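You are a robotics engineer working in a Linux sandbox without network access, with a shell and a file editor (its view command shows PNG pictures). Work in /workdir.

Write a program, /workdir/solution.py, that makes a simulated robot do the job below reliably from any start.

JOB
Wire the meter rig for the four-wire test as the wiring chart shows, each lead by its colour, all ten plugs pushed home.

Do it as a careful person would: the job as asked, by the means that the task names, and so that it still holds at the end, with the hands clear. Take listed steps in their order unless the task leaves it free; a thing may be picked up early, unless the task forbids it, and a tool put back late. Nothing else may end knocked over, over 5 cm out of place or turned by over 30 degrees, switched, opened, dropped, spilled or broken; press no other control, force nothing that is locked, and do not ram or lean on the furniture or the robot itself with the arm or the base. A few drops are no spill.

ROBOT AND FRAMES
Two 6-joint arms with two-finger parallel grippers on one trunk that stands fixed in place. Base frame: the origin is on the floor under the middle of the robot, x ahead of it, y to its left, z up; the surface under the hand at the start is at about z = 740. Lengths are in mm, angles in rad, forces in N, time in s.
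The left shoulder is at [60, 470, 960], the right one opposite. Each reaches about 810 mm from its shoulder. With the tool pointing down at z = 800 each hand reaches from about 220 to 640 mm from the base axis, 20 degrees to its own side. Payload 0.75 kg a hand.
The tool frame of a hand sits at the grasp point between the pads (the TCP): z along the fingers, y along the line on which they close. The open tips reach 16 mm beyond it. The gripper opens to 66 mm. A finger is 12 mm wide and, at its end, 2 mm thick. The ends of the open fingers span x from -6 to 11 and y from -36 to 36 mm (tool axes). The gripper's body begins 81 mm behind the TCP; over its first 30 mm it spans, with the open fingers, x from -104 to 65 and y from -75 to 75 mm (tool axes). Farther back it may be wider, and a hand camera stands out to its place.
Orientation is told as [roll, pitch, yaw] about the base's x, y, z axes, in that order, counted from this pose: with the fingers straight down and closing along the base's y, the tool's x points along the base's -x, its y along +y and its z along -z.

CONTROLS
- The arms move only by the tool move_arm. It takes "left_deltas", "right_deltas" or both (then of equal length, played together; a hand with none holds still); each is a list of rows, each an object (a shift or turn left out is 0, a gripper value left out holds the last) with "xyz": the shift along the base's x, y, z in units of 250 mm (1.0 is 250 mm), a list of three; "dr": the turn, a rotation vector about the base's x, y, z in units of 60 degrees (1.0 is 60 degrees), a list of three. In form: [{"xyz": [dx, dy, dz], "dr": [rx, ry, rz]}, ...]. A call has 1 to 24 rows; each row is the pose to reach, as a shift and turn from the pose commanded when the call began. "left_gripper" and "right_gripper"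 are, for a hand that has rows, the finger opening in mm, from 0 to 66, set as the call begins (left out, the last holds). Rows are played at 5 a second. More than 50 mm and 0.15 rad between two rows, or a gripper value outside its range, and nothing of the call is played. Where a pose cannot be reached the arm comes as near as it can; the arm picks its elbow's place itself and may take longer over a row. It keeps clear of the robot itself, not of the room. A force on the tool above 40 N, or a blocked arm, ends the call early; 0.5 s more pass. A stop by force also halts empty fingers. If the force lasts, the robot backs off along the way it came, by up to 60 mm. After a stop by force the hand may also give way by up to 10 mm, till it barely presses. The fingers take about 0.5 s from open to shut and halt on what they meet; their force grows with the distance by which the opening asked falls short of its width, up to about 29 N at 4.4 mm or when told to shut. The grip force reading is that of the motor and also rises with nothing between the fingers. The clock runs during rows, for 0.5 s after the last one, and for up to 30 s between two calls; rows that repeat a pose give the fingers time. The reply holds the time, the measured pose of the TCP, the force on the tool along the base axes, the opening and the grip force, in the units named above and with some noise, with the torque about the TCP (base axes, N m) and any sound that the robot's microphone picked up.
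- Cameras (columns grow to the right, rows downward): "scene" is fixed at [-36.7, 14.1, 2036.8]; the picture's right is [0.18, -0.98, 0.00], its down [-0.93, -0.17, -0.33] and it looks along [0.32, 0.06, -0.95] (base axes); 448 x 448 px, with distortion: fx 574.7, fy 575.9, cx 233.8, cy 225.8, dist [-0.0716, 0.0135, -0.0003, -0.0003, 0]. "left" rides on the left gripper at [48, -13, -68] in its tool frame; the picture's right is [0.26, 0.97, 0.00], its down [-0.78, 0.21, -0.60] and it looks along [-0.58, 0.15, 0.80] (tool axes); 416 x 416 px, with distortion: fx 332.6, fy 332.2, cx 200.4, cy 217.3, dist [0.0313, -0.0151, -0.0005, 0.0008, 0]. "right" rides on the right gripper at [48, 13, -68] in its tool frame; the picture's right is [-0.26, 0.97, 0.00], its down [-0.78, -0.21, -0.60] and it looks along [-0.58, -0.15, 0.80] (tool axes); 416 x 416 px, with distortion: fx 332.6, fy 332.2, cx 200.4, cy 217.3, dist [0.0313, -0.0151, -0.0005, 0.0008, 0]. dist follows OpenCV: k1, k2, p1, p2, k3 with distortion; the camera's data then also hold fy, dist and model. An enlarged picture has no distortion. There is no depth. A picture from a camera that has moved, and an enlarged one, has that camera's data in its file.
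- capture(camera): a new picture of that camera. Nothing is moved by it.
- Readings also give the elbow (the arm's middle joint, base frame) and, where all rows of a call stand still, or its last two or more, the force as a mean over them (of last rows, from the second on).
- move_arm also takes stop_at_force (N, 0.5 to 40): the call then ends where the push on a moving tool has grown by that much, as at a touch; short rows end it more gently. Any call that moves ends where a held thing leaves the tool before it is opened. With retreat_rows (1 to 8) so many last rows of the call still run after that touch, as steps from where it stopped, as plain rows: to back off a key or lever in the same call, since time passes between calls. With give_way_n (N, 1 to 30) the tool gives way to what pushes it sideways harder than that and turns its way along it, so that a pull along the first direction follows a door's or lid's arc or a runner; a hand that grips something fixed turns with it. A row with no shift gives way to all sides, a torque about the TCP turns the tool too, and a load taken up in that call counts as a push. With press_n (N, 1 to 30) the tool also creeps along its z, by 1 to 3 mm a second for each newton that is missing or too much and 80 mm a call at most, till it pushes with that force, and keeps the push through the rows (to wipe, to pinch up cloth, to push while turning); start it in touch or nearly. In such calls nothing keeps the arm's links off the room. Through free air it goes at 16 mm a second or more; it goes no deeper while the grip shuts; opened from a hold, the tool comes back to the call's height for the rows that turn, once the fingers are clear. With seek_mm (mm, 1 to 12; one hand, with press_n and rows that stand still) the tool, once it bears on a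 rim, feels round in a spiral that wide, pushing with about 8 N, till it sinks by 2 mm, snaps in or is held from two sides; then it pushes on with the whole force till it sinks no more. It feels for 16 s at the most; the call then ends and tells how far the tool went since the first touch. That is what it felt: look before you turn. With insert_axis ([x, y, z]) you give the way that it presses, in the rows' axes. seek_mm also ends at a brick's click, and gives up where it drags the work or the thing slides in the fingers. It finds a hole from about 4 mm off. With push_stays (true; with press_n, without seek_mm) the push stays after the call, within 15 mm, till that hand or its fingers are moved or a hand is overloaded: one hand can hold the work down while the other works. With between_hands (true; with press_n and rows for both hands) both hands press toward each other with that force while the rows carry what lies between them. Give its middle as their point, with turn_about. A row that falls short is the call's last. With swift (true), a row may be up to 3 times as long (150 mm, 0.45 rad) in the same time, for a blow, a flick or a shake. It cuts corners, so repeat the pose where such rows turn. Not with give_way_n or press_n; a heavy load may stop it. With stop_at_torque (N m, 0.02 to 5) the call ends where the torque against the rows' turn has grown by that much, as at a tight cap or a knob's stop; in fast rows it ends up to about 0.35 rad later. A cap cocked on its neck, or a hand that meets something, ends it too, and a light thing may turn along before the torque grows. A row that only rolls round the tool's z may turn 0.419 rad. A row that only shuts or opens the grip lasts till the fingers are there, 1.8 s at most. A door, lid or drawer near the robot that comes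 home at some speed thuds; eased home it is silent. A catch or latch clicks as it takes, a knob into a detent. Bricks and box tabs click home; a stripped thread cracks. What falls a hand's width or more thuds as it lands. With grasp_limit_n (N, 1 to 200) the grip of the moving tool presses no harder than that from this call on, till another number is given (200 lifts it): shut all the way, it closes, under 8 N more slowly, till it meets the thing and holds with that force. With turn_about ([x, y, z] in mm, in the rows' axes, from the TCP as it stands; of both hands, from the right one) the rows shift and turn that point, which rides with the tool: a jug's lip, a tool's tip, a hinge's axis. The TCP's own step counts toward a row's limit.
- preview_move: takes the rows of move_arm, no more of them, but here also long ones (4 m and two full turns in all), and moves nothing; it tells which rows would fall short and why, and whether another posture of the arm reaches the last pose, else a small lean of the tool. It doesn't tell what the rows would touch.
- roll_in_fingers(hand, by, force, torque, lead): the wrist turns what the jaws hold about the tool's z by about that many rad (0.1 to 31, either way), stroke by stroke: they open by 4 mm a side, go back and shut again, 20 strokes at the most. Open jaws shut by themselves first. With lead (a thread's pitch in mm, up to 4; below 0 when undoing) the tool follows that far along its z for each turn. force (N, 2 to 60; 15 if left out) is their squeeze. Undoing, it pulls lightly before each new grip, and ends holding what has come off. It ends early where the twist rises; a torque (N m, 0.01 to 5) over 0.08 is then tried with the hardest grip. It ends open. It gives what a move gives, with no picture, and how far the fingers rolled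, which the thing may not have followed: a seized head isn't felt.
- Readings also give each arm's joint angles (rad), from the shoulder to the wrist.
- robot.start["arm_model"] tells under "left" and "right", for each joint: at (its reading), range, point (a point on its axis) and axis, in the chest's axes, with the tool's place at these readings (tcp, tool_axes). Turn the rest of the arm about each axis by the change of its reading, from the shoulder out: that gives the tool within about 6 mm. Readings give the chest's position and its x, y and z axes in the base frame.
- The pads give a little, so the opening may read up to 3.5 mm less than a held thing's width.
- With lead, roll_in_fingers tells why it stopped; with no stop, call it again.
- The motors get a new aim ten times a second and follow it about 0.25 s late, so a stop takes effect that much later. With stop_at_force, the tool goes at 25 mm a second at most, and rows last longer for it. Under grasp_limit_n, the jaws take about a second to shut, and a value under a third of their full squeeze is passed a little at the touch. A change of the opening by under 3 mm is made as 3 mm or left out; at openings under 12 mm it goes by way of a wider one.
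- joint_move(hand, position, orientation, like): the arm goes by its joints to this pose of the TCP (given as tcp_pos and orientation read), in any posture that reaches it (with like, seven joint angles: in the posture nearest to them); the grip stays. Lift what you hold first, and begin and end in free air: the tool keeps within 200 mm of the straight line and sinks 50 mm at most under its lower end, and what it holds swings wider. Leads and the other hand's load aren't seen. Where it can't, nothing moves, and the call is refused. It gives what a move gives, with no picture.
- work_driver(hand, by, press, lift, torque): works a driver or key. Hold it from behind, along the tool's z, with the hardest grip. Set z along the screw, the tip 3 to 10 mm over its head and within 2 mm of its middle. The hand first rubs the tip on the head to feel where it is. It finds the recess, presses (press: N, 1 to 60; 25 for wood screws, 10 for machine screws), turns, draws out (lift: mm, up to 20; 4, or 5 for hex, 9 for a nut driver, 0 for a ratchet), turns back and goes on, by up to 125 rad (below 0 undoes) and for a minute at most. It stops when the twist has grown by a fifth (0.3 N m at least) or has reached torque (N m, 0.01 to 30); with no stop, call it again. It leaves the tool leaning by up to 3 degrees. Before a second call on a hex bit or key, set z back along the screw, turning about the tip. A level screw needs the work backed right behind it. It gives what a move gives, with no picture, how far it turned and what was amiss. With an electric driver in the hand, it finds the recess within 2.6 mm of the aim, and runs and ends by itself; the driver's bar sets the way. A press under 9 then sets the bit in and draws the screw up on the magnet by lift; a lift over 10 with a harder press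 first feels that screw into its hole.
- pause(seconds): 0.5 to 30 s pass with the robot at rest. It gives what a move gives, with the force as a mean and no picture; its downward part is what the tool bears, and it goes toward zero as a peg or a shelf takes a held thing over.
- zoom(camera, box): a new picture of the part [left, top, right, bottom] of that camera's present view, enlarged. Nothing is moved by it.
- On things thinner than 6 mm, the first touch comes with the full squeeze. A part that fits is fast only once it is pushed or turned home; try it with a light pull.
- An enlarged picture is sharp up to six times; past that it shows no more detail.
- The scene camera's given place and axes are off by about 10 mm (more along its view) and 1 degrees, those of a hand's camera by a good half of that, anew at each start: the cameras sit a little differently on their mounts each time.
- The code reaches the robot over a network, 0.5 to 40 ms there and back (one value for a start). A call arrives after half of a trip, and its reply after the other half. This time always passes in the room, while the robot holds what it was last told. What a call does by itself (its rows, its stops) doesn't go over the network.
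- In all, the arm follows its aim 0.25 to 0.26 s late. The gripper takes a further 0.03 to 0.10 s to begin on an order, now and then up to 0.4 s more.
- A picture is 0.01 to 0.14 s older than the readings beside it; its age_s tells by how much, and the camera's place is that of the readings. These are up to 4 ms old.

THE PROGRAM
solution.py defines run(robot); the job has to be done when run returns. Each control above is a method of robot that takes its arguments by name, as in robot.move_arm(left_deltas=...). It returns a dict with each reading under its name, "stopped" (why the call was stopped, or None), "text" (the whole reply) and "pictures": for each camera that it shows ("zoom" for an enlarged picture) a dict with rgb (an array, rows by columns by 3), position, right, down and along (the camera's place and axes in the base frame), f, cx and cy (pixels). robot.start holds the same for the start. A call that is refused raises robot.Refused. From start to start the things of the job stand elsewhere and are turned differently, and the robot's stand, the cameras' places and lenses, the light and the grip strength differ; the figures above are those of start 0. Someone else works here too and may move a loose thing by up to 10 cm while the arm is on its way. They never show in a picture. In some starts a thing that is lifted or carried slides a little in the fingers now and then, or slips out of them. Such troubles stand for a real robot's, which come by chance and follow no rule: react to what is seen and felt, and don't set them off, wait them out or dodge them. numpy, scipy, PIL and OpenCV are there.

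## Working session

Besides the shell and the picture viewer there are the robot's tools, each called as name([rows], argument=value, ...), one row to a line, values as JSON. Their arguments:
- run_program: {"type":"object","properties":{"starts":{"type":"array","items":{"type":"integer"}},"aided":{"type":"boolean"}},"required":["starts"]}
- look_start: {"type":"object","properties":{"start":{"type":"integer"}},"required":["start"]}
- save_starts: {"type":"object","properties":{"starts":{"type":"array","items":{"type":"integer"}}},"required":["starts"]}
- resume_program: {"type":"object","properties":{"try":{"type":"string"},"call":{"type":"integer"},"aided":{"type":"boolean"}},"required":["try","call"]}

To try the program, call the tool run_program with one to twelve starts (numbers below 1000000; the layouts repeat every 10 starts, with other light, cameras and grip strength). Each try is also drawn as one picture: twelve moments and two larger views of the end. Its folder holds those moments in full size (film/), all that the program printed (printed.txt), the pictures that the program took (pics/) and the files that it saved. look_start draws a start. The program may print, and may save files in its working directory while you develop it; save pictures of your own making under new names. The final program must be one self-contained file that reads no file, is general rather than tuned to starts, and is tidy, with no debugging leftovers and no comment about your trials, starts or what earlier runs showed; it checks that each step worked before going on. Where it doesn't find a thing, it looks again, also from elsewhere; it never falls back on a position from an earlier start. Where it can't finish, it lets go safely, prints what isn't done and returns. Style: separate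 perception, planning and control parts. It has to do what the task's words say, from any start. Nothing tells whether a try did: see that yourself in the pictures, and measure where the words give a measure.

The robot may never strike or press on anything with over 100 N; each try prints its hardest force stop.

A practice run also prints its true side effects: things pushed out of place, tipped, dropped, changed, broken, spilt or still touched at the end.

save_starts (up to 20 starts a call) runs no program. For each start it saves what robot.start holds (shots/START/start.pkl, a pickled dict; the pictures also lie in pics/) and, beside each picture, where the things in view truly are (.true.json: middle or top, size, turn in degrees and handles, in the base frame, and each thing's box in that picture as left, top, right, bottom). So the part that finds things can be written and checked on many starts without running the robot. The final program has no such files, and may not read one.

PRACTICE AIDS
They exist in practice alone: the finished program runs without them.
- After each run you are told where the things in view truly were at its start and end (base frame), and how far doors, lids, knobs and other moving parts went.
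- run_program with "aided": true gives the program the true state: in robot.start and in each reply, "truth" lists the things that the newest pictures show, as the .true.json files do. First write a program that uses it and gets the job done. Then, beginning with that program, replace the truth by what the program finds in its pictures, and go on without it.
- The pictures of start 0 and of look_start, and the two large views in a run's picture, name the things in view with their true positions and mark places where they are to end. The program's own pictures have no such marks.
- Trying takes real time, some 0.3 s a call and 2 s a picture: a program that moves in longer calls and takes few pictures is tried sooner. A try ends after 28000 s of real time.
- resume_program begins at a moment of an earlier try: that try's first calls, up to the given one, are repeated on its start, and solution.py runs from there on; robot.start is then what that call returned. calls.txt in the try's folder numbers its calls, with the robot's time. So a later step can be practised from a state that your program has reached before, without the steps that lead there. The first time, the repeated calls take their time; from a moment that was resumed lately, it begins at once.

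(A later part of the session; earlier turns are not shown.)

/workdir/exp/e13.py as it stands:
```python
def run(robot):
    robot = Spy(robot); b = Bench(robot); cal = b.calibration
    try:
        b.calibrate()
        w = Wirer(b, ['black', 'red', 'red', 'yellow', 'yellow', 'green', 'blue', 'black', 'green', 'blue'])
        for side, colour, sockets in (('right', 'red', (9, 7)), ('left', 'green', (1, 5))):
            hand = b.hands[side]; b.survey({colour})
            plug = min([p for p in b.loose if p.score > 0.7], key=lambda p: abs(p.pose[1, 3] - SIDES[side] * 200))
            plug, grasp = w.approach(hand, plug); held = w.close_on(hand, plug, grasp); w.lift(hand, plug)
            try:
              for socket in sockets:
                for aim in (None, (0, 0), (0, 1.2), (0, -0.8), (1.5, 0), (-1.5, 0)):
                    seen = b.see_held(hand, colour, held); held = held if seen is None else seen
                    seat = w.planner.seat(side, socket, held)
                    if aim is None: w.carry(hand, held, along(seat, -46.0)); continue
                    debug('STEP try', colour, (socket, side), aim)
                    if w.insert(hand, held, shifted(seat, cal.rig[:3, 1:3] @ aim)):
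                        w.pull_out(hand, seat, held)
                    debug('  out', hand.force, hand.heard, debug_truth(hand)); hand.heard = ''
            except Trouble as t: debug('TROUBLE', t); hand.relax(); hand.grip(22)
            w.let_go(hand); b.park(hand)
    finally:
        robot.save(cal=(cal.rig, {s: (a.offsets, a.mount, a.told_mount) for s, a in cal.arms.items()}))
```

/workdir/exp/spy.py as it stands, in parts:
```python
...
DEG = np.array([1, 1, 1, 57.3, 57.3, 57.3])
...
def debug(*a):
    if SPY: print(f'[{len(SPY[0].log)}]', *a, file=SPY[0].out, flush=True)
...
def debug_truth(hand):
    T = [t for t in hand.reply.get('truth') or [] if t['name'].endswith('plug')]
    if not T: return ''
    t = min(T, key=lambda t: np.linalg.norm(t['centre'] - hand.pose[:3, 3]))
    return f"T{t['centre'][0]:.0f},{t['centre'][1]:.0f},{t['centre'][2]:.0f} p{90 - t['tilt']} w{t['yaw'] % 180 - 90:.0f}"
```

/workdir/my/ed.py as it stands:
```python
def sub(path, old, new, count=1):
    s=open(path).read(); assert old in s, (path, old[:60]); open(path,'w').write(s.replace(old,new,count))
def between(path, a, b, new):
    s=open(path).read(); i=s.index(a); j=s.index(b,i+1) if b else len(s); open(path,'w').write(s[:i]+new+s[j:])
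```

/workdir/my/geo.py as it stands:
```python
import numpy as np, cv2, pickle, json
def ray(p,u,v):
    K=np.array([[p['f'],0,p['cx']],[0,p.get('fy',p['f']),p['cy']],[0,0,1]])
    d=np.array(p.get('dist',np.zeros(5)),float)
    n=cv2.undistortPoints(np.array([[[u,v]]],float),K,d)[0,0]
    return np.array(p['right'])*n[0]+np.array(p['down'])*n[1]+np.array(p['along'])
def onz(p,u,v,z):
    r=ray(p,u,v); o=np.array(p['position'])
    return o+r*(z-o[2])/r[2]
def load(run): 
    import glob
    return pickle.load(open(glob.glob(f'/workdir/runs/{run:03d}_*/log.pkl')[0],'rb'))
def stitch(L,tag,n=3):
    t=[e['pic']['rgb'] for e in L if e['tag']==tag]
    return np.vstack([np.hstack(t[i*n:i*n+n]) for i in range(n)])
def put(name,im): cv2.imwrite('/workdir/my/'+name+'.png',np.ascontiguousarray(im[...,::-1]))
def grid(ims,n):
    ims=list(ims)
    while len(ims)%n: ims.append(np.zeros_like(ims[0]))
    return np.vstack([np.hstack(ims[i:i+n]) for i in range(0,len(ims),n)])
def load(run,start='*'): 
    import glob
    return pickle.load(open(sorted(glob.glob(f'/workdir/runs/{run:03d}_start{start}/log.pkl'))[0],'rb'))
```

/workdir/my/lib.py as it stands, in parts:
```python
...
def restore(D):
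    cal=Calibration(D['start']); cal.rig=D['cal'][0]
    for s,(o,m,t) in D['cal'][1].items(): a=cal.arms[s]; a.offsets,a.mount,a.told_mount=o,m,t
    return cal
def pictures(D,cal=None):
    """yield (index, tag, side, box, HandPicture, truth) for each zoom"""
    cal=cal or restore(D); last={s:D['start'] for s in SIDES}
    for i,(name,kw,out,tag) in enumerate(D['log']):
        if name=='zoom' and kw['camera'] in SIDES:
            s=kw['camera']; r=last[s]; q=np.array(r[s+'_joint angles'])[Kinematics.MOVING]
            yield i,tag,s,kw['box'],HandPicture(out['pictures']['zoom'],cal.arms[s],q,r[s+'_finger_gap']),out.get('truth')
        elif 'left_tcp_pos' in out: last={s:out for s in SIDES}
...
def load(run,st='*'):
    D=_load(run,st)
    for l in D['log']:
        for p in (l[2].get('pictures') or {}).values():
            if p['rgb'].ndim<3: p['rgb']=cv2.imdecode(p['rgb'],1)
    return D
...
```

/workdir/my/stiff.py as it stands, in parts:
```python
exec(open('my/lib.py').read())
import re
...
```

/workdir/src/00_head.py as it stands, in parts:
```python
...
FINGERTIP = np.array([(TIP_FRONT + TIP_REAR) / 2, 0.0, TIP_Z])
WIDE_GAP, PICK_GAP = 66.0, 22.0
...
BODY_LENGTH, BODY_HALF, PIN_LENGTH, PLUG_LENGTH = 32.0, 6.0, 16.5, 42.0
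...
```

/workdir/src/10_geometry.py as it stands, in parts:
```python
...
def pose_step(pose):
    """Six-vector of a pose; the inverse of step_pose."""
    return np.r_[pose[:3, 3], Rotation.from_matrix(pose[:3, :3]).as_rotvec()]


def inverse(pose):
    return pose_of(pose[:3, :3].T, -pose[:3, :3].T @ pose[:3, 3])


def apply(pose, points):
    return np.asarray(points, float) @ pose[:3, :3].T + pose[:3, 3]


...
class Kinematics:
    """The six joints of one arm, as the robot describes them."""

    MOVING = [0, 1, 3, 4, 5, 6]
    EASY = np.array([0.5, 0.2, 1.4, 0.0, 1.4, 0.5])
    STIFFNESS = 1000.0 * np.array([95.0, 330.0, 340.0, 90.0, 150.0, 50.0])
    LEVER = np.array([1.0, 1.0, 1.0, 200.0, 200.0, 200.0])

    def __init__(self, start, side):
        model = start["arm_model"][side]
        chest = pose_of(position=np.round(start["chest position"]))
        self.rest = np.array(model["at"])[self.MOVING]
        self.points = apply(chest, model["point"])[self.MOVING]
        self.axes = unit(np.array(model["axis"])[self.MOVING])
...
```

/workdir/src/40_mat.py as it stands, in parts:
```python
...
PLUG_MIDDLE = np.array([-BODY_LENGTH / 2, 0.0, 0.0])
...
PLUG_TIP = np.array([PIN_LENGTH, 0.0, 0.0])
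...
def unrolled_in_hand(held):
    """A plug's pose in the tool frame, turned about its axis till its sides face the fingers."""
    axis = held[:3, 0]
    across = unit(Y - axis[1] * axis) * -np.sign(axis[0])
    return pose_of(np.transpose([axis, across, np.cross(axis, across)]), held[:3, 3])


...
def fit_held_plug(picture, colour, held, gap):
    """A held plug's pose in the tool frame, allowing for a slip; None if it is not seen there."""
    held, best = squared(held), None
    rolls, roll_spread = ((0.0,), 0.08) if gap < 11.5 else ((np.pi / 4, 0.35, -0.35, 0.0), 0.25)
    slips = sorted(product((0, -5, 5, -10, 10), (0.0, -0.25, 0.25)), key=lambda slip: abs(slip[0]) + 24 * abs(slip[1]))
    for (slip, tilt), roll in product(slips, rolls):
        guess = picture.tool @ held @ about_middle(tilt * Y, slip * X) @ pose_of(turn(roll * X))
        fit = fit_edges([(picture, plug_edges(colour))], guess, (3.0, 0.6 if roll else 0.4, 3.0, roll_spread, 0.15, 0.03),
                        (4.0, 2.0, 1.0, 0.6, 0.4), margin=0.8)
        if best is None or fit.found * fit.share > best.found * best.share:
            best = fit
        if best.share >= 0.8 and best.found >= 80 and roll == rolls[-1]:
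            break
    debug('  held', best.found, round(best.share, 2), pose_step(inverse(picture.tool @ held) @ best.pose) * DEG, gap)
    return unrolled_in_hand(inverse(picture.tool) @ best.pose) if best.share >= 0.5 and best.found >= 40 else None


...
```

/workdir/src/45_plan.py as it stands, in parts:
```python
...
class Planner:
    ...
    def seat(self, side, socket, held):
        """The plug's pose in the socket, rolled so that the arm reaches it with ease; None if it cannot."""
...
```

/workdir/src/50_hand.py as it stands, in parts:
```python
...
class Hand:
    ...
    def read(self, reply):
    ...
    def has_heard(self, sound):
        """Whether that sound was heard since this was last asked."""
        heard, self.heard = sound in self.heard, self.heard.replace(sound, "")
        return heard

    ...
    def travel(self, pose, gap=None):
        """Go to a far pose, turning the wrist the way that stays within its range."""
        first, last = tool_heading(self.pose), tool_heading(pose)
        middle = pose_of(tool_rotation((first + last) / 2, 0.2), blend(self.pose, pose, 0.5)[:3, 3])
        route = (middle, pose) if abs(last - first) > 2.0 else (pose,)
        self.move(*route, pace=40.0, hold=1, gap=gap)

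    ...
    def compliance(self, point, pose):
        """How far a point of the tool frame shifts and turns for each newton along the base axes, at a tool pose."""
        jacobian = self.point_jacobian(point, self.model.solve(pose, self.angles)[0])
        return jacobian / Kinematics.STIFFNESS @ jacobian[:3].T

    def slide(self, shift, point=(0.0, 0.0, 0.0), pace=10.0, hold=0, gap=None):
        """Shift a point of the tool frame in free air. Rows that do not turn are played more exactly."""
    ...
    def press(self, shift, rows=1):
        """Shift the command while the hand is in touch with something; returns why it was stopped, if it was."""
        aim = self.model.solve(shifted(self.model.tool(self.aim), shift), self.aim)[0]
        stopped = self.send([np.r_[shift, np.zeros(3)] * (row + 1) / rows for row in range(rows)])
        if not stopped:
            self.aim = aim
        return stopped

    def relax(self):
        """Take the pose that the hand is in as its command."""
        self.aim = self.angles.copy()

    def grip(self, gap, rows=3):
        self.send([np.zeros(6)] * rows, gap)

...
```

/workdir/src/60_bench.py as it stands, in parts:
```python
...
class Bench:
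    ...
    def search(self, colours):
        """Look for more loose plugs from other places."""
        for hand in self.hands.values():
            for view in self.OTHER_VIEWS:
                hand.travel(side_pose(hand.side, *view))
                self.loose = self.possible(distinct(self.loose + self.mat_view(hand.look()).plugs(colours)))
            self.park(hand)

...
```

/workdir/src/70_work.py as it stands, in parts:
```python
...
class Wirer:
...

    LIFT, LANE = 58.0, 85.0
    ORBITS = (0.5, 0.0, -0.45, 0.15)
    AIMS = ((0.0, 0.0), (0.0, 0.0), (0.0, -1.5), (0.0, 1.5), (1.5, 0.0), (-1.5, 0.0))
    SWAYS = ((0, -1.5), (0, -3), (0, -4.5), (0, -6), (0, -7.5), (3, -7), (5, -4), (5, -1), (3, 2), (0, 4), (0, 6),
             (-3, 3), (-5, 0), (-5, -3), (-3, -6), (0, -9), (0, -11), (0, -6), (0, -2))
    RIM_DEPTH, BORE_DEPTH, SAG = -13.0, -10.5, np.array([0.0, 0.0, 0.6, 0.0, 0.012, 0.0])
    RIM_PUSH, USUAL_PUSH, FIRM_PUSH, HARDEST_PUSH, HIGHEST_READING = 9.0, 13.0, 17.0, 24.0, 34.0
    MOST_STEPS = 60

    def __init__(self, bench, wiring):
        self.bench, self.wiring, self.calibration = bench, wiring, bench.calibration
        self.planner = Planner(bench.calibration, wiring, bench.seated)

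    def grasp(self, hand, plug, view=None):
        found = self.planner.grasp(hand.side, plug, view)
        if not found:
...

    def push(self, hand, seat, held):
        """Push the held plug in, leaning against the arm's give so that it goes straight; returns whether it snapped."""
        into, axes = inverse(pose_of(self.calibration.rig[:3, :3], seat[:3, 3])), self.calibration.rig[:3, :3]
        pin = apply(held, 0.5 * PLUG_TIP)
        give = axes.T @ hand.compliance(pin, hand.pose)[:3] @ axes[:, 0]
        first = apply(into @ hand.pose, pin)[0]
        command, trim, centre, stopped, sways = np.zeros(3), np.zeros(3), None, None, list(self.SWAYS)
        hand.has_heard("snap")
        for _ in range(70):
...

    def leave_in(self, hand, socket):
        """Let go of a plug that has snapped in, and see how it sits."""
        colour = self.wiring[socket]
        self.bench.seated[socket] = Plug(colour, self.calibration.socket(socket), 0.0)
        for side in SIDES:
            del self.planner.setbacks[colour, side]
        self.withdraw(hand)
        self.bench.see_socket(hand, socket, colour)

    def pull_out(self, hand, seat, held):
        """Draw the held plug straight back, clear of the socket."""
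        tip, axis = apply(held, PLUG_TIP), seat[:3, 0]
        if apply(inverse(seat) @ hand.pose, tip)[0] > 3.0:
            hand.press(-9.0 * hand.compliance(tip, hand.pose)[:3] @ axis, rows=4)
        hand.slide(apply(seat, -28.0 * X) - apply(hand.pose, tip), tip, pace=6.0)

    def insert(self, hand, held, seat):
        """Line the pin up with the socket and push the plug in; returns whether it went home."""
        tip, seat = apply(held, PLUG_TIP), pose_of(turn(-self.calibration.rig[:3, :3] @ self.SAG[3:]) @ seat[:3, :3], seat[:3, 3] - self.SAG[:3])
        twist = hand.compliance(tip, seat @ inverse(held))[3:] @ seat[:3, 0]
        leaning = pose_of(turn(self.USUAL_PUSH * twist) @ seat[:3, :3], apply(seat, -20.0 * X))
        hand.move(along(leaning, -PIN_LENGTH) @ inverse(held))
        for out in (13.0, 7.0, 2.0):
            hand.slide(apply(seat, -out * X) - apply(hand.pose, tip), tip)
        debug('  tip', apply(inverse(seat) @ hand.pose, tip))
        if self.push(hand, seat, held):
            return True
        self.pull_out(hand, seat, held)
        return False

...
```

View /workdir/my/show.png

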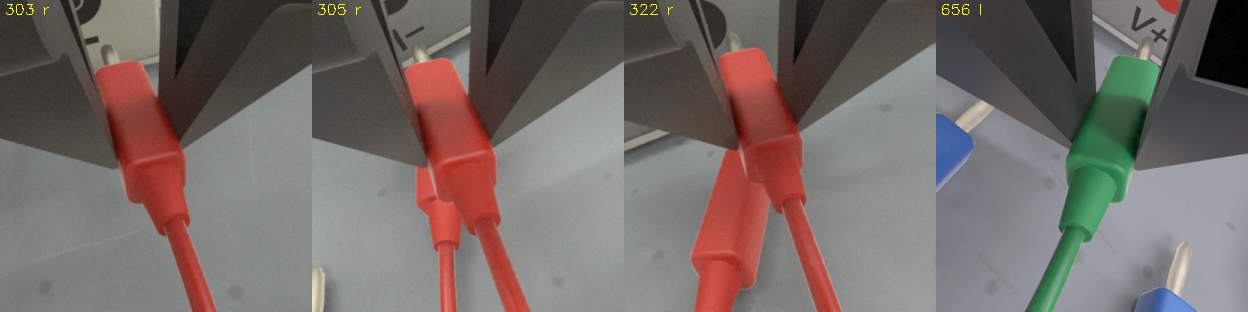

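```bash
cd /workdir && python3 - <<'P'
exec(open('my/ed.py').read())
p='src/40_mat.py'
sub(p,'''        if best is None or fit.found * fit.share > best.found * best.share:
            best = fit
        if best.share >= 0.8 and best.found >= 80 and roll == rolls[-1]:
            break
    debug('  held', best.found, round(best.share, 2), pose_step(inverse(picture.tool @ held) @ best.pose) * DEG, gap)
    return unrolled_in_hand(inverse(picture.tool) @ best.pose) if best.share >= 0.5 and best.found >= 40 else None
''','''        moved = np.linalg.norm(apply(fit.pose, PLUG_MIDDLE) - apply(picture.tool @ held, PLUG_MIDDLE))
        if fit.found >= 40 and fit.share >= 0.5 + 0.025 * min(moved, 9.0):
            best = fit if best is None or fit.found * fit.share > best.found * best.share else best
        if best and best.share >= 0.8 and best.found >= 80 and roll == rolls[-1]:
            break
    debug('  held', best and (best.found, round(best.share, 2), pose_step(inverse(picture.tool @ held) @ best.pose) * DEG), gap)
    return unrolled_in_hand(inverse(picture.tool) @ best.pose) if best else None
''')
sub('src/10_geometry.py','[95.0, 330.0, 340.0, 90.0, 150.0, 50.0]','[72.0, 260.0, 330.0, 68.0, 160.0, 50.0]')
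p='src/70_work.py'
between(p,'    def push(self, hand, seat, held):','    def leave_in(','''    def enter(self, hand, seat, tip):
        """Feel the pin's tip into a socket; returns the force reading of free travel, or None if it meets the rim."""
        axes = self.calibration.rig[:3, :3]
        give = axes.T @ hand.compliance(tip, hand.pose)[:3] @ axes[:, 0]
        first = axes.T @ (apply(hand.pose, tip) - seat[:3, 3])
        command, trim, free = np.zeros(3), np.zeros(3), [hand.force]
        for _ in range(20):
            place = axes.T @ (apply(hand.pose, tip) - seat[:3, 3])
            force = max(0.0, command[0] - place[0] + first[0]) / give[0]
            debug(f'   enter {place[0] - PIN_LENGTH:.1f} N {force:.1f}', place[1:], hand.force, debug_truth(hand))
            if place[0] > self.BORE_DEPTH:
                return np.mean(free[-3:], axis=0)
            if place[0] < 1.5:
                free.append(hand.force)
            trim[1:] -= 0.6 * place[1:] * (force < 2.0)
            advance = max(2.0, 0.8 * give[0] * (force > 1.0))
            wanted = np.r_[command[0] + advance, give[1:] * (force + 0.5 * advance / give[0])] + trim
            if force > self.RIM_PUSH or hand.press(axes @ (wanted - command)):
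                break
            command = wanted
        return None

    def drive(self, hand, pin, free):
        """Push harder and harder straight along the socket, then sink through the height at which
        the plug runs true; returns whether it snapped in."""
        axes = self.calibration.rig[:3, :3]
        give = axes.T @ hand.compliance(pin, hand.pose)[:3] @ axes
        level, sinks = apply(hand.pose, pin)[2], 0
        hand.has_heard("snap")
        for _ in range(40):
            force, rise = axes.T @ (free - hand.force), apply(hand.pose, pin)[2] - level
            debug(f'   push {apply(inverse(self.calibration.rig) @ hand.pose, pin)[0] - PIN_LENGTH / 2:.1f} N {force[0]:.1f}', np.r_[force[1:], rise], hand.force, hand.heard, debug_truth(hand))
            if "snap" in hand.heard or sinks > self.MOST_SINKS or rise < -2.5:
                break
            room = min(self.HARDEST_PUSH - force[0], self.HIGHEST_READING - np.linalg.norm(hand.force))
            sinks += bool(sinks or room < 3.0)
            shift = give @ (min(0.7 * room, 1.5), np.clip(-0.6 * force[1], -2.0, 2.0), 0.0)
            if hand.press(axes @ shift - (0.7 if sinks else 0.6 * rise) * Z):
                break
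        debug('  pushed', f'N {force[0]:.1f}', hand.force, np.linalg.norm(hand.force).round(1), hand.heard, 'bend', hand.angles[2].round(2), 'sways', sinks, hand.reply['stopped'] and 'STOP')
        hand.unload(pin)
        return hand.has_heard("snap")

    def regrip(self, hand, pin):
        """Let a plug that is part way in right itself, and take it anew; returns the force reading of free travel."""
        axis, place = self.calibration.rig[:3, 0], apply(hand.pose, pin)
        hand.grip(PICK_GAP)
        hand.relax()
        for back in (5.0, 2.0, 0.0):
            hand.slide(place - back * axis - apply(hand.pose, pin), pin)
        free = hand.force
        hand.grip(0.0, rows=4)
        return free

    def push(self, hand, seat, held, free):
        """Push a plug home that is part way in; returns whether it snapped in."""
        pin, height = apply(held, 0.5 * PLUG_TIP), apply(hand.pose, FINGERTIP)[2]
        for attempt in range(3):
            if attempt:
                free = self.regrip(hand, pin)
            if not hand.holds_plug:
                break
            if self.drive(hand, pin, free):
                return True
        return False

''')
between(p,'    SWAYS = ','    MOST_STEPS','''    BORE_DEPTH, SAG = 6.5, np.array([0.0, 0.0, 0.4, 0.0, 0.006, 0.0])
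    RIM_PUSH, USUAL_PUSH, HARDEST_PUSH, HIGHEST_READING, MOST_SINKS = 9.0, 12.0, 23.0, 36.0, 9
''')
between(p,'''        debug('  tip', apply(inverse(seat)''','        self.pull_out(hand, seat, held)\n        return False','''        free = self.enter(hand, seat, tip)
        if free is None: debug('  rim')
        if free is not None and self.push(hand, seat, held, free):
            return True
''')
sub(p,'''        if apply(inverse(seat) @ hand.pose, tip)[0] > 3.0:
            hand.press(-9.0 * hand.compliance(tip, hand.pose)[:3] @ axis, rows=4)
''','''        hand.unload(tip)
        for _ in range(16):
            if apply(inverse(seat) @ hand.pose, tip)[0] < 4.0 or np.linalg.norm(hand.force) > self.HIGHEST_READING - 4.0:
                break
            hand.press(-1.5 * hand.compliance(tip, hand.pose)[:3] @ axis - axis)
        hand.relax()
''')
sub('src/50_hand.py','''    def relax(self):''','''    def unload(self, point):
        """Take back the push on a point of the tool frame."""
        self.press(self.compliance(point, self.pose)[:3] @ self.force, rows=2)

    def relax(self):''')
sub('exp/e13.py','(0, 0), (0, 1.2), (0, -0.8), (1.5, 0), (-1.5, 0)','(0, 0), (0, 1.0), (0, -1.0), (1.2, 0), (-1.2, 0)')
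P
cat > my/ins.py <<'P'
import re,sys,glob
for f in sorted(sum((glob.glob(f'/workdir/runs/{int(a):03d}_start*/dbg.txt') for a in sys.argv[1:]),[])):
    cur=[]; print(f.split('/')[-2],end=''); ent=0
    for l in open(f):
        m=re.search(r'push (-?[\d.]+) N (-?[\d.]+) \[(.*?)\] \[(.*?)\](?:.* T\S+ (p\S+) (w\S+))?',l)
        if 'STEP' in l: print('\n',l.split()[0],re.sub(r"[' ]|take_step|\[.*\]|, \(\)",'',l.split('STEP')[1].strip())[:28],end=':')
        if 'TROUBLE' in l: print(' !'+l.split('TROUBLE')[1][:60].strip(),end='')
        if ' rim' in l: print(' RIM',end='')
        if m: cur.append((float(m[1]),float(m[2]),m[3].split(),m[5] or '',m[6] or ''))
        if 'pushed' in l and cur:
            mid=([x for x in cur if x[1]>15] or cur[-2:])[0]; c=cur[-2:][0]
            print(f' | {"ok" if "snap" in l else "NO"} s{l.split("sways")[1].strip()[:7].replace(" None","")} {cur[0][3]}{cur[0][4]}>{mid[3]}{mid[4]}>{c[3]}{c[4]} N{c[1]:.0f}',end=''); cur=[]
    print()
P
./build.sh exp/spy.py exp/e13.py
```

```text
1843 solution.py
```

run_program(starts=[9], aided=true)

```text
start 9: the program crashed; ended at 403 s after 541 calls; force stops 0; side effects: fw green b is still touched; picture: runs/020_start9/film.png
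truly, at the start (base frame, mm): black patch lead middle [316.0, 238.0, 743.0]; black plug middle [435.0, 198.0, 746.0], turned -122.0 degrees; black plug middle [398.0, 146.0, 746.0], turned -126.0 degrees; red patch lead middle [360.0, -71.0, 742.0]; red plug middle [485.0, -55.0, 746.0], turned -97.0 degrees; red plug middle [476.0, -118.0, 746.0], turned -97.0 degrees; yellow patch lead middle [282.0, -249.0, 742.0]; yellow plug middle [357.0, -149.0, 746.0], turned -52.0 degrees; yellow plug middle [397.0, -200.0, 746.0], turned -52.0 degrees; green patch lead middle [369.0, 305.0, 743.0]; green plug middle [498.0, 309.0, 746.0], turned -99.0 degrees; green plug middle [477.0, 252.0, 746.0], turned -104.0 degrees; blue patch lead middle [308.0, 37.0, 742.0]; blue plug middle [433.0, 54.0, 746.0], turned -97.0 degrees; blue plug middle [424.0, -10.0, 746.0], turned -97.0 degrees
truly, at the end (base frame, mm): black patch lead middle [316.0, 238.0, 743.0]; black plug middle [435.0, 198.0, 747.0], turned -122.0 degrees; black plug middle [398.0, 146.0, 747.0], turned -126.0 degrees; red patch lead middle [359.0, -97.0, 746.0]; red plug middle [477.0, -55.0, 747.0], turned -94.0 degrees; red plug middle [482.0, -154.0, 747.0], turned -102.0 degrees; yellow patch lead middle [282.0, -249.0, 743.0]; yellow plug middle [357.0, -149.0, 747.0], turned -52.0 degrees; yellow plug middle [397.0, -200.0, 746.0], turned -52.0 degrees; green patch lead middle [356.0, 266.0, 747.0]; green plug middle [492.0, 309.0, 747.0], turned -81.0 degrees; green plug middle [456.0, 228.0, 770.0], turned -88.0 degrees; blue patch lead middle [308.0, 37.0, 742.0]; blue plug middle [433.0, 54.0, 746.0], turned -97.0 degrees; blue plug middle [424.0, -10.0, 746.0], turned -97.0 degrees;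 wiring chart middle [770.0, 52.0, 873.0], turned -84.0 degrees
Traceback (most recent call last):
  File "solution.py", line 1835, in run
    if aim is None: w.carry(hand, held, along(seat, -46.0)); continue
                                        ~~~~~^^^^^^^^^^^^^
  File "solution.py", line 86, in along
    return shifted(pose, distance * pose[:3, 0])
                                    ~~~~^^^^^^^
TypeError: 'NoneType' object is not subscriptable
```

```bash
cd /workdir && python3 my/ins.py 20
```

```text
020_start9
 [139] tryred(9,right)(0,0): | ok s2 p-1w-1>p0w1>p1w2 N20
 [181] tryred(9,right)(0,1.0): | ok s0 p-2w-1>p0w1>p0w2 N14
 [226] tryred(9,right)(0,-1.0): | ok s0 p-1w-1>p0w1>p0w2 N19 !the right arm was stopped: stopped in row 3 (right hand): t
 [299] trygreen(1,left)(0,0): | ok s5 p-2w1>p0w-1>p1w-1 N18
 [348] trygreen(1,left)(0,1.0): | ok s5 p-1w1>p1w-1>p2w-1 N21
 [398] trygreen(1,left)(0,-1.0): | ok s2 p-2w1>p0w-1>p1w-2 N17
 [443] trygreen(1,left)(1.2,0): | ok s8 p-2w1>p1w-1>p2w-2 N15
 [494] trygreen(1,left)(-1.2,0): | ok s4 p-1w2>p0w-1>p1w-1 N12
```

```bash
cd /workdir && cat > my/seg.sh <<'E'
awk -v a=$2 -v b=$3 '{n=substr($1,2)+0} n>=a && n<=b' /workdir/runs/$1/dbg.txt | sed 's/  */ /g; s/\[ /[/g; s/ \]/]/g' | cut -c1-${4:-130}
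E
sh my/seg.sh 020_start9 300 335; sh my/seg.sh 020_start9 250 275; python3 - <<'P'
import pickle
D=pickle.load(open('/workdir/runs/020_start9/log.pkl','rb'))
for i in range(254,272):
    n,kw,o,t=D['log'][i]
    if n=='move_arm': print(i,[round(250*v,1) for v in kw['right_deltas'][-1]['xyz']],o['right_tcp_pos'],o['right_ft_force'],o.get('heard'),str(o['stopped'])[:30])
P
```

```text
[303] enter -18.6 N 0.0 [-0.58 0.13] [-9.8 5.6 3.2] T483,224,773 p-3 w1
[304] enter -16.2 N 0.0 [0.98 0.51] [-9.7 6.5 2.9] T486,225,774 p-3 w1
[305] enter -14.7 N 0.1 [0.28 -0.11] [-8.3 6.1 3.4] T487,225,773 p-3 w1
[306] enter -13.1 N 0.3 [0. 0.17] [-10.3 7.1 2.] T489,225,773 p-3 w1
[307] enter -12.0 N 0.9 [-0.01 -0.26] [-11.6 6.7 2.2] T490,224,773 p-2 w1
[308] enter -11.2 N 1.7 [-0.11 -0.53] [-13.2 7.3 2.3] T490,224,773 p-2 w1
[309] enter -10.6 N 2.6 [0.12 -0.51] [-14.1 7.6 2.6] T491,224,773 p-2 w1
[310] enter -10.1 N 3.7 [0.16 -0.59] [-14.3 6.9 2.6] T491,224,773 p-2 w1
[311] enter -9.7 N 4.7 [0.06 -0.38] [-16.2 8.6 2.8] T492,224,773 p-2 w1
[311] push -9.7 N 6.4 [-2.76 0.28 0.] [-16.2 8.6 2.8] T492,224,773 p-2 w1
[312] push -9.3 N 3.9 [2.47 -1.8 -0.19] [-13.6 3.4 4.9] T492,225,773 p-2 w0
[313] push -6.2 N 4.0 [0.95 3.9 0.21] [-13.8 4.9 -0.8] T496,225,773 p-2 w0
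[314] push -6.1 N 5.7 [1.33 3.8 0.23] [-15.4 4.5 -0.7] T496,225,773 p-2 w0
[315] push -6.1 N 6.6 [-0.78 4.09 0.29] [-16.4 6.6 -1.] T496,225,773 p-1 w0
[316] push -5.9 N 9.0 [-0.2 3.29 0.3] [-18.8 6. -0.2] T496,225,774 p-1 w0
[317] push -5.0 N 10.4 [-0.21 2.89 0.26] [-20.2 6. 0.2] T496,225,774 p-1 w0
[318] push -4.4 N 10.3 [-0.91 3.58 -0.04] [-20.1 6.7 -0.5] T497,225,774 p-1 w0
[319] push -4.2 N 12.5 [0.17 3.59 -0.03] [-22.3 5.6 -0.5] T497,225,774 p0 w-1
[320] push -4.0 N 13.2 [0.46 3.99 0.26] [-23. 5.3 -0.9] T497,226,774 p0 w-1
[321] push -3.6 N 15.2 [-0.56 3.78 0.28] [-25. 6.3 -0.7] T498,225,774 p0 w-1
[322] push -3.3 N 16.8 [-0.87 3.48 0.1] [-26.6 6.6 -0.4] T498,226,774 p0 w-1
[323] push -3.1 N 16.8 [0.82 4.28 0.11] [-26.6 4.9 -1.2] T498,226,774 p0 w-1
[324] push -3.1 N 19.9 [0. 2.58 0.12] [-29.7 5.7 0.5] T498,226,774 p1 w-1
[325] push -3.1 N 21.2 [-0.92 3.57 0.05] [-31. 6.6 -0.5] T498,226,774 p1 w-2
[326] push -2.8 N 23.3 [-0.53 1.87 0.14] [-33.1 6.2 1.2] T498,226,774 p1 w-2
[327] push -2.7 N 23.3 [-0.82 -0.13 0.04] [-33.1 6.5 3.2] T498,226,774 p1 w-2
[328] push -2.6 N 19.1 [3.32 -1.11 0.04] [-28.8 2.4 4.2] T498,226,774 p1 w-2
[329] push -0.3 N 18.5 [1.02 2.28 -0.11] [-28.3 4.7 0.8] T501,226,774 p1 w-1
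[330] push 1.3 N 22.6 [-0.82 2.27 -0.02] [-32.4 6.5 0.8] snap T502,226,774 p1 w-1
[330] pushed N 22.6 [-32.4 6.5 0.8] 33.1 snap bend 1.62 sways 5 None
[250] push -2.3 N 16.9 [-1.62 -0.79 0.21] [-27.1 -6.3 3.9] T498,-162,774 p0 w2
[251] push -2.3 N 19.0 [0.55 0.01 0.42] [-29.2 -8.5 3.1] T499,-162,774 p0 w2
[252] push 1.4 N 17.7 [-1.25 2.61 0.34] [-27.9 -6.7 0.5] snap T502,-162,774 p0 w2
[252] pushed N 17.7 [-27.9 -6.7 0.5] 28.7 snap bend 1.43 sways 0 None
[270] TROUBLE the right arm was stopped: stopped in row 3 (right hand): the arm was blocked; the commanded pose is now the measure
254 [-4.0, 2.6, -1.1] [494.4, -163.9, 789.0] [-1.1, -4.4, -4.3] None None
255 [-4.0, 2.6, -1.1] [494.4, -163.7, 789.0] [5.2, -0.6, -5.4] None None
256 [-4.0, 2.6, -1.1] [494.4, -163.6, 788.7] [7.7, 0.5, -3.0] None None
257 [-3.9, 2.6, -1.1] [494.5, -163.4, 788.3] [10.7, 2.3, -3.5] None None
258 [-3.9, 2.6, -1.1] [494.4, -163.4, 788.0] [15.1, 5.8, -1.9] None None
259 [-3.9, 2.6, -1.1] [494.3, -163.4, 787.9] [17.5, 5.1, -3.1] None None
260 [-3.9, 2.6, -1.1] [494.1, -163.8, 787.9] [21.2, 4.9, -5.1] None None
261 [-3.9, 2.6, -1.1] [494.0, -163.7, 787.8] [21.5, 5.1, -3.9] None None
262 [-3.9, 2.6, -1.1] [493.9, -163.7, 787.7] [23.7, 4.6, -5.5] None None
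263 [-3.9, 2.6, -1.1] [493.8, -163.7, 787.6] [24.5, 4.9, -4.4] None None
264 [-3.9, 2.6, -1.1] [493.7, -163.7, 787.5] [27.7, 4.8, -5.7] None None
265 [-3.9, 2.6, -1.1] [493.6, -163.7, 787.4] [28.6, 5.4, -4.6] None None
266 [-3.9, 2.6, -1.1] [493.5, -163.5, 787.2] [30.6, 4.9, -3.6] None None
267 [-3.9, 2.6, -1.1] [493.3, -163.4, 787.2] [30.8, 2.7, -6.4] None None
268 [-3.9, 2.6, -1.1] [492.5, -163.2, 786.9] [34.0, 4.7, -4.7] None None
269 [-42.9, 2.1, 3.6] [480.3, -156.2, 786.7] [-8.2, -6.1, 1.6] pop stopped in row 3 (right hand):
270 [0.0, 0.0, 0.0] [480.0, -155.9, 786.6] [0.4, 1.5, 0.8] None None
271 [0.0, 0.0, 0.0] [480.0, -156.0, 786.5] [-0.2, 0.4, 0.9] None None
```

```bash
cd /workdir && python3 - <<'P'
exec(open('my/ed.py').read())
p='src/70_work.py'
sub(p,'''np.clip(-0.6 * force[1], -2.0, 2.0), 0.0)''','''np.clip(0.7 * (self.SWAY * np.sin(sinks) - force[1]), -3.5, 3.5), 0.0)''')
sub(p,'''(0.7 if sinks''','''(0.8 if sinks''')
between(p,'    BORE_DEPTH, SAG','    MOST_STEPS','''    BORE_DEPTH, SAG = 6.5, np.array([0.0, 0.0, 0.4, 0.0, 0.0, 0.0])
    RIM_PUSH, USUAL_PUSH, HARDEST_PUSH, SWAY, HIGHEST_READING, MOST_SINKS = 9.0, 16.0, 22.0, 4.0, 35.0, 12
''')
exec(open('my/lib.py').read())
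ims=[]
for st in (2,6):
    D=load(18,st); cal=restore(D); P=[x for x in pictures(D,cal) if x[1]=='search']
    print([(x[0],x[2]) for x in P])
    for k in (0,1,4,5):
        p=P[-8+k][4]; ims.append(np.ascontiguousarray(np.clip(255*(p.rgb/255.)**0.8,0,255).astype(np.uint8)[::-1,::-1]))
put('show',grid(ims,4))
P
sed -n 1,125p src/40_mat.py
```

```text
[(1016, 'left'), (1018, 'left'), (1020, 'left'), (1022, 'left'), (1025, 'right'), (1027, 'right'), (1029, 'right'), (1031, 'right')]
[(914, 'left'), (916, 'left'), (918, 'left'), (920, 'left'), (923, 'right'), (925, 'right'), (927, 'right'), (929, 'right')]
# ======================================================================
# Perception: the plugs and cords on the mat
# ======================================================================

Plug = namedtuple("Plug", "colour pose score")
LEAD_HUE = {"red": 35.0, "yellow": 83.0, "green": 166.0, "blue": 248.0}
PLUG_MIDDLE = np.array([-BODY_LENGTH / 2, 0.0, 0.0])
WORK_LOW, WORK_HIGH = (205.0, -420.0), (680.0, 560.0)
PLUG_TIP = np.array([PIN_LENGTH, 0.0, 0.0])


def box_corners(low, high):
    return np.stack(np.meshgrid(*zip(low, high)), axis=-1).reshape(-1, 3).astype(float)


PLUG_BOX = box_corners((-PLUG_LENGTH - 8.0, -11.0, -8.0), (PIN_LENGTH + 6.0, 11.0, 8.0))
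RIG_BOX = box_corners((0.0, -RIG_HALF, RIG_FOOT), (RIG_DEPTH, RIG_HALF, RIG_TOP))


def ramp(values, low, high):
    return np.clip((values - low) / (high - low), 0.0, 1.0)


def lead_shares(colours, ground):
    """How far each pixel has the colour of each lead, judged against a neutral ground."""
    red, green, blue = np.moveaxis(np.log((colours + 5.0) / (ground + 5.0)), -1, 0)
    tint = (red - green) / np.sqrt(2.0) + 1j * (red + green - 2.0 * blue) / np.sqrt(6.0)
    shares = {colour: ramp(np.abs(tint), 0.1, 0.4) * ramp(np.abs(np.angle(tint / np.exp(1j * np.radians(hue)))), 0.5, 0.3)
              for colour, hue in LEAD_HUE.items()}
    shares["black"] = ramp(np.abs(tint), 0.25, 0.12) * ramp((red + green + blue) / 3.0, -0.2, -0.5)
    return shares


def plug_template(heading, cell):
    """Weights about a plug's middle: for its colour on body, relief and cord, against it round them."""
    x, y = np.mgrid[-30:31, -30:31] * cell
    ahead = x * np.cos(heading) + y * np.sin(heading) + PLUG_MIDDLE[0]
    aside = np.abs(y * np.cos(heading) - x * np.sin(heading))
    zones = ((-31, -1, 0, 5, 1.0), (-42, -33, 0, 3, 0.3), (-56, -44, 0, 2, 0.15),
             (-40, 0, 10, 15, -0.9), (-52, -40, 7, 12, -0.2), (5, 16, 0, 7, -0.45))
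    template = np.zeros(x.shape, np.float32)
    for back, front, inner, outer, weight in zones:
        zone = (ahead >= back) & (ahead <= front) & (aside >= inner) & (aside <= outer)
        template += zone * weight / zone.sum()
    return template


class MatView:
    """A picture laid flat at the height of a lying plug's axis."""

    CELL = 1.5
    HEADINGS = np.radians(np.arange(-180.0, 180.0, 10.0))

    def __init__(self, picture, calibration, solids, low=WORK_LOW, high=WORK_HIGH):
        corners = picture.on_level(box_corners((0, 0, 0), (PICTURE_SIZE, PICTURE_SIZE, 0))[:, :2], TABLE_Z)
        low = np.maximum(low, corners.min(0)[:2])
        high = np.maximum(np.minimum(high, corners.max(0)[:2]), low + 10.0)
        x, y = np.mgrid[low[0]:high[0]:self.CELL, low[1]:high[1]:self.CELL]
        self.picture = picture
        self.points = np.stack([x, y, calibration.mat_z(x, y) + BODY_HALF], axis=-1)
        self.shown = picture.shows(self.points, 1.5)
        for solid in solids:
            self.shown[self.shown] = ~solid.crossed(picture.pose[:3, 3], self.points[self.shown], 2.5)
        scale = picture.f / (picture.pose[2, 3] - self.points[0, 0, 2])
        colours = picture.sample(picture.project(self.points), max(0.6, 0.4 * scale))
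        if self.shown.any():
            colours[~self.shown] = np.median(colours[self.shown], axis=0)
        ground = cv2.medianBlur(colours.astype(np.uint8), 35).astype(np.float32)
        self.shares = {colour: (share * self.shown).astype(np.float32)
                       for colour, share in lead_shares(colours, ground).items()}
        self.covered = np.max(list(self.shares.values()), axis=0)

    def candidates(self, colour, least=0.6):
        """Poses at which a plug of that colour seems to lie, the likeliest first."""
        share = self.shares[colour]
        cores = cv2.blur(share, (7, 7)) > 0.5
        if not cores.any():
            return []
        window = tuple(slice(max(0, index.min() - 35), index.max() + 36) for index in np.nonzero(cores))
        scores = np.array([cv2.filter2D(share[window], -1, plug_template(heading, self.CELL),
                                        borderType=cv2.BORDER_CONSTANT) for heading in self.HEADINGS])
        best, points, poses = scores.max(0), self.points[window], []
        while best.max() > least and len(poses) < 4:
            cell = np.unravel_index(np.argmax(best), best.shape)
            pose = along(flat_pose(*points[cell], self.HEADINGS[np.argmax(scores[:, cell[0], cell[1]])]), -PLUG_MIDDLE[0])
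            poses.append(pose)
            best[np.all(np.abs(apply(inverse(pose), points) - PLUG_MIDDLE) < (26.0, 9.0, 9.0), axis=-1)] = 0.0
        return poses

    def plugs(self, colours, least=0.6):
        """The plugs of those colours whose outline bears the candidate out."""
        plugs = [match_outline(self.picture, colour, pose) for colour in colours for pose in self.candidates(colour)]
        return distinct([plug for plug in plugs if plug.score >= least])

    def clutter(self, points):
        """How far a plug or a cord lies in the line of sight to each point, from 0 to 1."""
        first = self.points[0, 0]
        cells = (self.picture.on_level(self.picture.project(points), first[2]) - first) / self.CELL
        return cv2.remap(self.covered, cells[..., 1::-1].astype(np.float32), None, cv2.INTER_LINEAR)


def turned_round(pose):
    """A plug's pose with its two ends changed over."""
    return along(pose, -BODY_LENGTH) @ flat_pose(0.0, 0.0, 0.0, np.pi)


def middle_of(plug):
    return apply(plug.pose, PLUG_MIDDLE)


def distinct(plugs):
    """The plugs, best first, without those that lie where a better one does."""
    kept = []
    for plug in sorted(plugs, key=lambda plug: -plug.score):
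        if not any(np.all(np.abs(apply(inverse(other.pose), middle_of(plug)) - PLUG_MIDDLE) < (30.0, 10.0, 20.0))
                   for other in kept):
            kept.append(plug)
    return kept


OUTLINE_STEPS = np.array([flat_pose(x, y, 0.0, heading) @ pose_of(position=-PLUG_MIDDLE)
                          for x in np.arange(-13.5, 14.0, 1.5) for y in np.arange(-4.2, 4.3, 1.2)
                          for heading in np.radians(np.arange(-12.0, 13.0, 4.0))])
```

View /workdir/my/show.png

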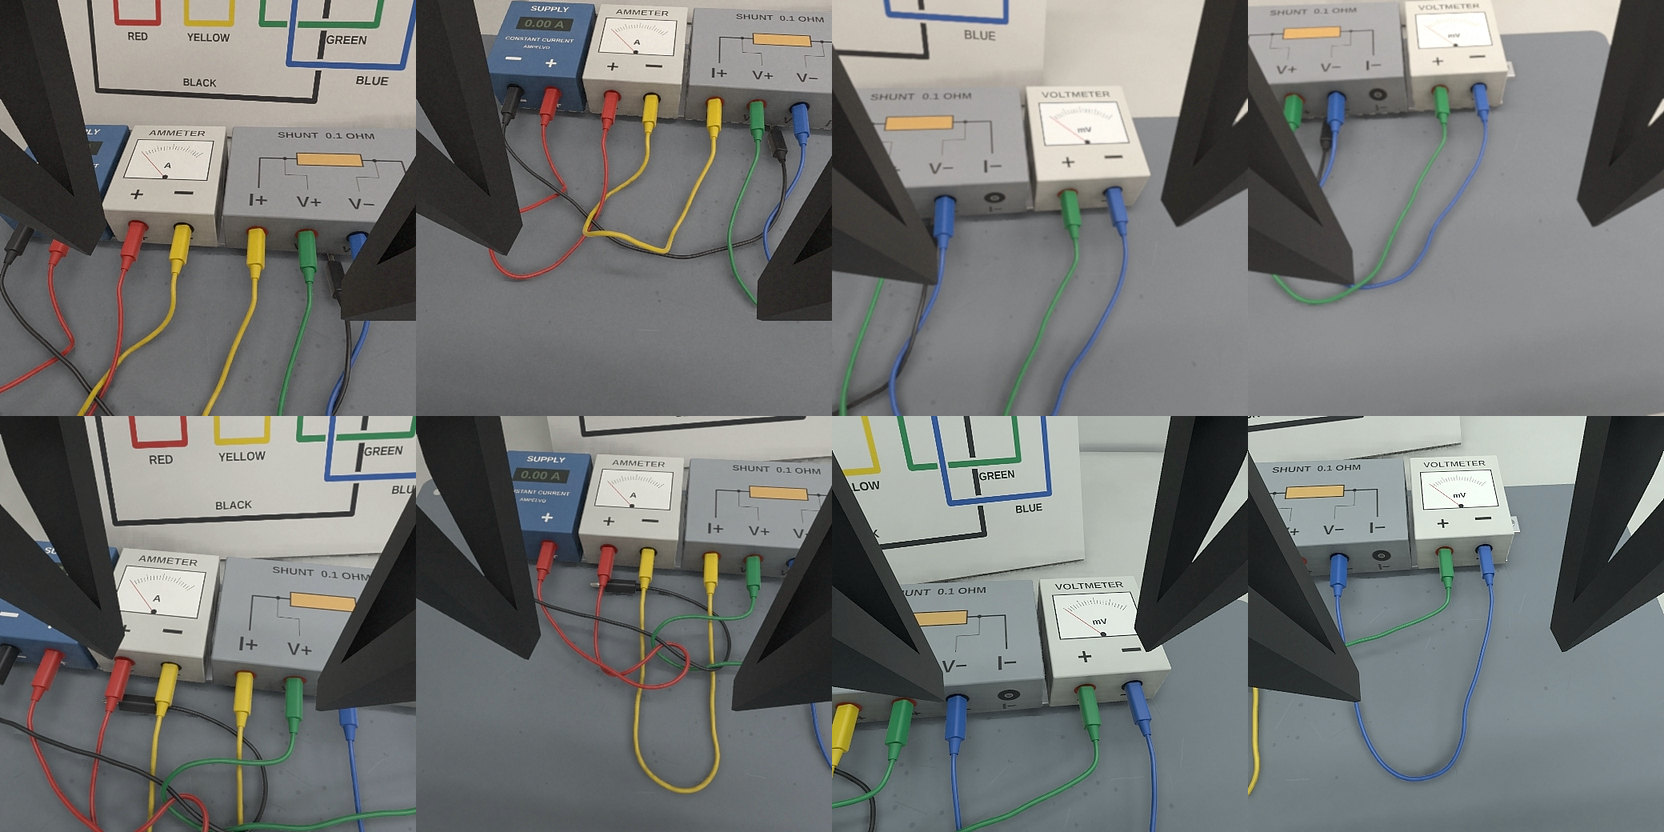

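```bash
cd /workdir && sed -n '/^class Picture/,/^def fit_edges/p' src/20_edges.py | head -75; sed -n '/^class Solid/,/^class /p' src/20_edges.py | head -30; sed -n '126,190p' src/40_mat.py
```

```text
class Picture:
    """An undistorted picture, the pose of its camera and the solids that stand in its way."""

    def __init__(self, data, pose, blockers=()):
        self.rgb = data["rgb"].astype(np.float32)
        self.f, self.centre = data["f"], np.array([data["cx"], data["cy"]])
        self.pose, self.blockers = pose, blockers
        self.blurred = {}

    def project(self, points):
        local = apply(inverse(self.pose), points)
        return local[..., :2] / np.maximum(local[..., 2:], 1.0) * self.f + self.centre

    def sight(self, pixels):
        """The directions in which these pixels look."""
        local = np.concatenate([(pixels - self.centre) / self.f, np.ones_like(pixels[..., :1])], axis=-1)
        return local @ self.pose[:3, :3].T

    def on_level(self, pixels, z):
        """The points at a height that these pixels show; far away for those that look over it."""
        sight = self.sight(pixels)
        return self.pose[:3, 3] + sight * (z - self.pose[2, 3]) / np.minimum(sight[..., 2:], -0.05)

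    def shows(self, points, margin=0.0):
        """Which points are in the picture and clear, by the margin, of what stands in its way."""
        pixels = self.project(points)
        shown = np.all((pixels >= 3.0) & (pixels <= PICTURE_SIZE - 4.0), axis=-1)
        for solid in self.blockers:
            shown[shown] = ~solid.crossed(self.pose[:3, 3], points[shown], margin)
        return shown

    def clear_map(self, step=4):
        """One for each pixel that looks past the fingers, else zero."""
        pixels = np.stack(np.meshgrid(*[np.arange(step / 2, PICTURE_SIZE, step)] * 2), axis=-1)
        clear = self.shows(self.pose[:3, 3] + 200.0 * self.sight(pixels), 2.5).astype(np.float32)
        return cv2.resize(clear, (PICTURE_SIZE, PICTURE_SIZE), interpolation=cv2.INTER_NEAREST)

    def sample(self, pixels, blur):
        """Colours at a two-dimensional array of pixels."""
        blur = round(blur, 1)
        if blur not in self.blurred:
            self.blurred[blur] = cv2.GaussianBlur(self.rgb, (0, 0), blur)
        return cv2.remap(self.blurred[blur], pixels.astype(np.float32), None, cv2.INTER_LINEAR,
                         borderMode=cv2.BORDER_REPLICATE)


def reported_camera(data):
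    axes = np.transpose([data["right"], data["down"], data["along"]])
    return pose_of(Rotation.from_matrix(axes).as_matrix(), data["position"])


class Solid:
    """A convex body given by its corners."""

    def __init__(self, corners):
        self.corners = np.asarray(corners, float)
        self.planes = np.unique(ConvexHull(self.corners).equations.round(5), axis=0)

    def crossed(self, eye, points, margin=0.0, beyond=False):
        """Which lines of sight from the eye to the points (or on past them) meet the body."""
        height = self.planes[:, :3] @ eye + self.planes[:, 3] - margin
        rate = (points - eye) @ self.planes[:, :3].T
        at = -height / np.where(np.abs(rate) < 1e-9, 1e-9, rate)
        enter = np.where(rate < 0, at, 0.0).max(-1)
        leave = np.where(rate >= 0, at, np.inf).min(-1)
        return enter < (leave if beyond else np.minimum(leave, 1.0))

    def outline(self, eye, spacing):
        """Points of the silhouette from the eye, with their outward directions."""
        sight = self.corners - eye
        ahead = unit(unit(sight).mean(0))
        across = np.linalg.svd(ahead[None])[2][1:]
        flat = sight @ across.T / (sight @ ahead)[:, None]
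        ring = self.corners[ConvexHull(flat).vertices]
        edges = np.roll(ring, -1, axis=0) - ring
class Solid:
    """A convex body given by its corners."""

    def __init__(self, corners):
        self.corners = np.asarray(corners, float)
        self.planes = np.unique(ConvexHull(self.corners).equations.round(5), axis=0)

    def crossed(self, eye, points, margin=0.0, beyond=False):
        """Which lines of sight from the eye to the points (or on past them) meet the body."""
        height = self.planes[:, :3] @ eye + self.planes[:, 3] - margin
        rate = (points - eye) @ self.planes[:, :3].T
        at = -height / np.where(np.abs(rate) < 1e-9, 1e-9, rate)
        enter = np.where(rate < 0, at, 0.0).max(-1)
        leave = np.where(rate >= 0, at, np.inf).min(-1)
        return enter < (leave if beyond else np.minimum(leave, 1.0))

    def outline(self, eye, spacing):
        """Points of the silhouette from the eye, with their outward directions."""
        sight = self.corners - eye
        ahead = unit(unit(sight).mean(0))
        across = np.linalg.svd(ahead[None])[2][1:]
        flat = sight @ across.T / (sight @ ahead)[:, None]
        ring = self.corners[ConvexHull(flat).vertices]
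        edges = np.roll(ring, -1, axis=0) - ring
        ends = np.r_[0.0, np.cumsum(np.linalg.norm(edges, axis=1))]
        walked = np.arange(spacing / 2, ends[-1], spacing)
        index = np.searchsorted(ends, walked) - 1
        points = ring[index] + unit(edges[index]) * (walked - ends[index])[:, None]
        outward = unit(np.cross(edges[index], points - eye))
        outward *= np.sign(np.sum(outward * (points - self.corners.mean(0)), axis=1))[:, None]
def outline_scores(picture, colour, poses, seated=False):
    """How well the picture shows a plug's outline at each of some nearly equal poses, up to 1."""
    eye = apply(inverse(poses[len(poses) // 2]), picture.pose[:3, 3])
    edges = pick_edges(plug_edges(colour, seated)(eye), slice(None, None, 3))
    blur = max(0.6, 0.5 * picture.f / np.linalg.norm(eye))
    inside, outside = (picture.sample(picture.project((edges.points + depth * edges.outward)
                                                      @ poses[:, :3, :3].transpose(0, 2, 1) + poses[:, None, :3, 3]), blur)
                       for depth in (-1.2, 1.2))
    steps = (inside - outside) @ LEAD_CONTRAST[colour]
    steps = np.where(edges.points[:, 0] > 0.1, ((inside - outside) @ PIN_CONTRAST - steps) / 20.0,
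                     steps / max(20.0, 0.5 * np.percentile(steps, 90)))
    shown = picture.shows(apply(poses[len(poses) // 2], edges.points), 3.0)
    return np.where(shown, np.tanh(steps), 0.2).mean(1)


def match_outline(picture, colour, guess):
    """The plug near the guess, either way round, whose outline the picture shows best."""
    plugs = []
    for pose in (guess, turned_round(guess)):
        poses = pose @ pose_of(position=PLUG_MIDDLE) @ OUTLINE_STEPS
        scores = outline_scores(picture, colour, poses)
        plugs.append(Plug(colour, poses[np.argmax(scores)], scores.max()))
    return max(plugs, key=lambda plug: plug.score)


def about_middle(rotvec, shift=(0.0, 0.0, 0.0)):
    """A turn about a plug's middle and a shift, in its own frame."""
    return pose_of(turn(rotvec), PLUG_MIDDLE + shift) @ pose_of(position=-PLUG_MIDDLE)


def unrolled(pose):
    return pose_of(turn(heading_of(pose) * Z) @ turn(-np.arcsin(pose[2, 0]) * Y), pose[:3, 3])


def fit_lying_plug(pictures, plug):
    """A plug's exact pose from two pictures, also where cords prop it up; None if they do not agree.

    The plug is given as the last picture shows it if it lies flat.
    """
    sight = pictures[-1].pose[:3, 3] - middle_of(plug)
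    guesses = np.array([shifted(plug.pose @ about_middle(pitch * Y, slip * X), up * sight / sight[2])
                        for up in np.arange(0.0, 34.0, 2.0) for pitch in (-0.4, -0.2, 0.0, 0.2, 0.4) for slip in (-3, 0, 3)])
    scores = sum(outline_scores(picture, plug.colour, guesses) for picture in pictures)
    views, best = [(picture, plug_edges(plug.colour)) for picture in pictures], None
    for guess in (plug.pose, *guesses[np.argsort(-scores)[:4]]):
        fit = fit_edges(views, guess, (3.0, 3.0, 2.0, 0.2, 0.1, 0.1), (4.0, 2.5, 1.5, 1.0, 0.6, 0.4))
        if best is None or fit.found > best.found:
            best = fit
        if best.share >= 0.85:
            break
    debug('  lying', best.found, round(best.share, 2), round(plug.score, 2), pose_step(inverse(plug.pose) @ best.pose) * DEG)
    if best.found < 160 or best.share < 0.5:
        return None
    sunk = max(0.0, middle_of(plug)[2] - apply(best.pose, PLUG_MIDDLE)[2])
    return plug._replace(pose=shifted(unrolled(best.pose), sunk * sight / sight[2]))


def unrolled_in_hand(held):
    """A plug's pose in the tool frame, turned about its axis till its sides face the fingers."""
    axis = held[:3, 0]
    across = unit(Y - axis[1] * axis) * -np.sign(axis[0])
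    return pose_of(np.transpose([axis, across, np.cross(axis, across)]), held[:3, 3])


def squared(held):
```

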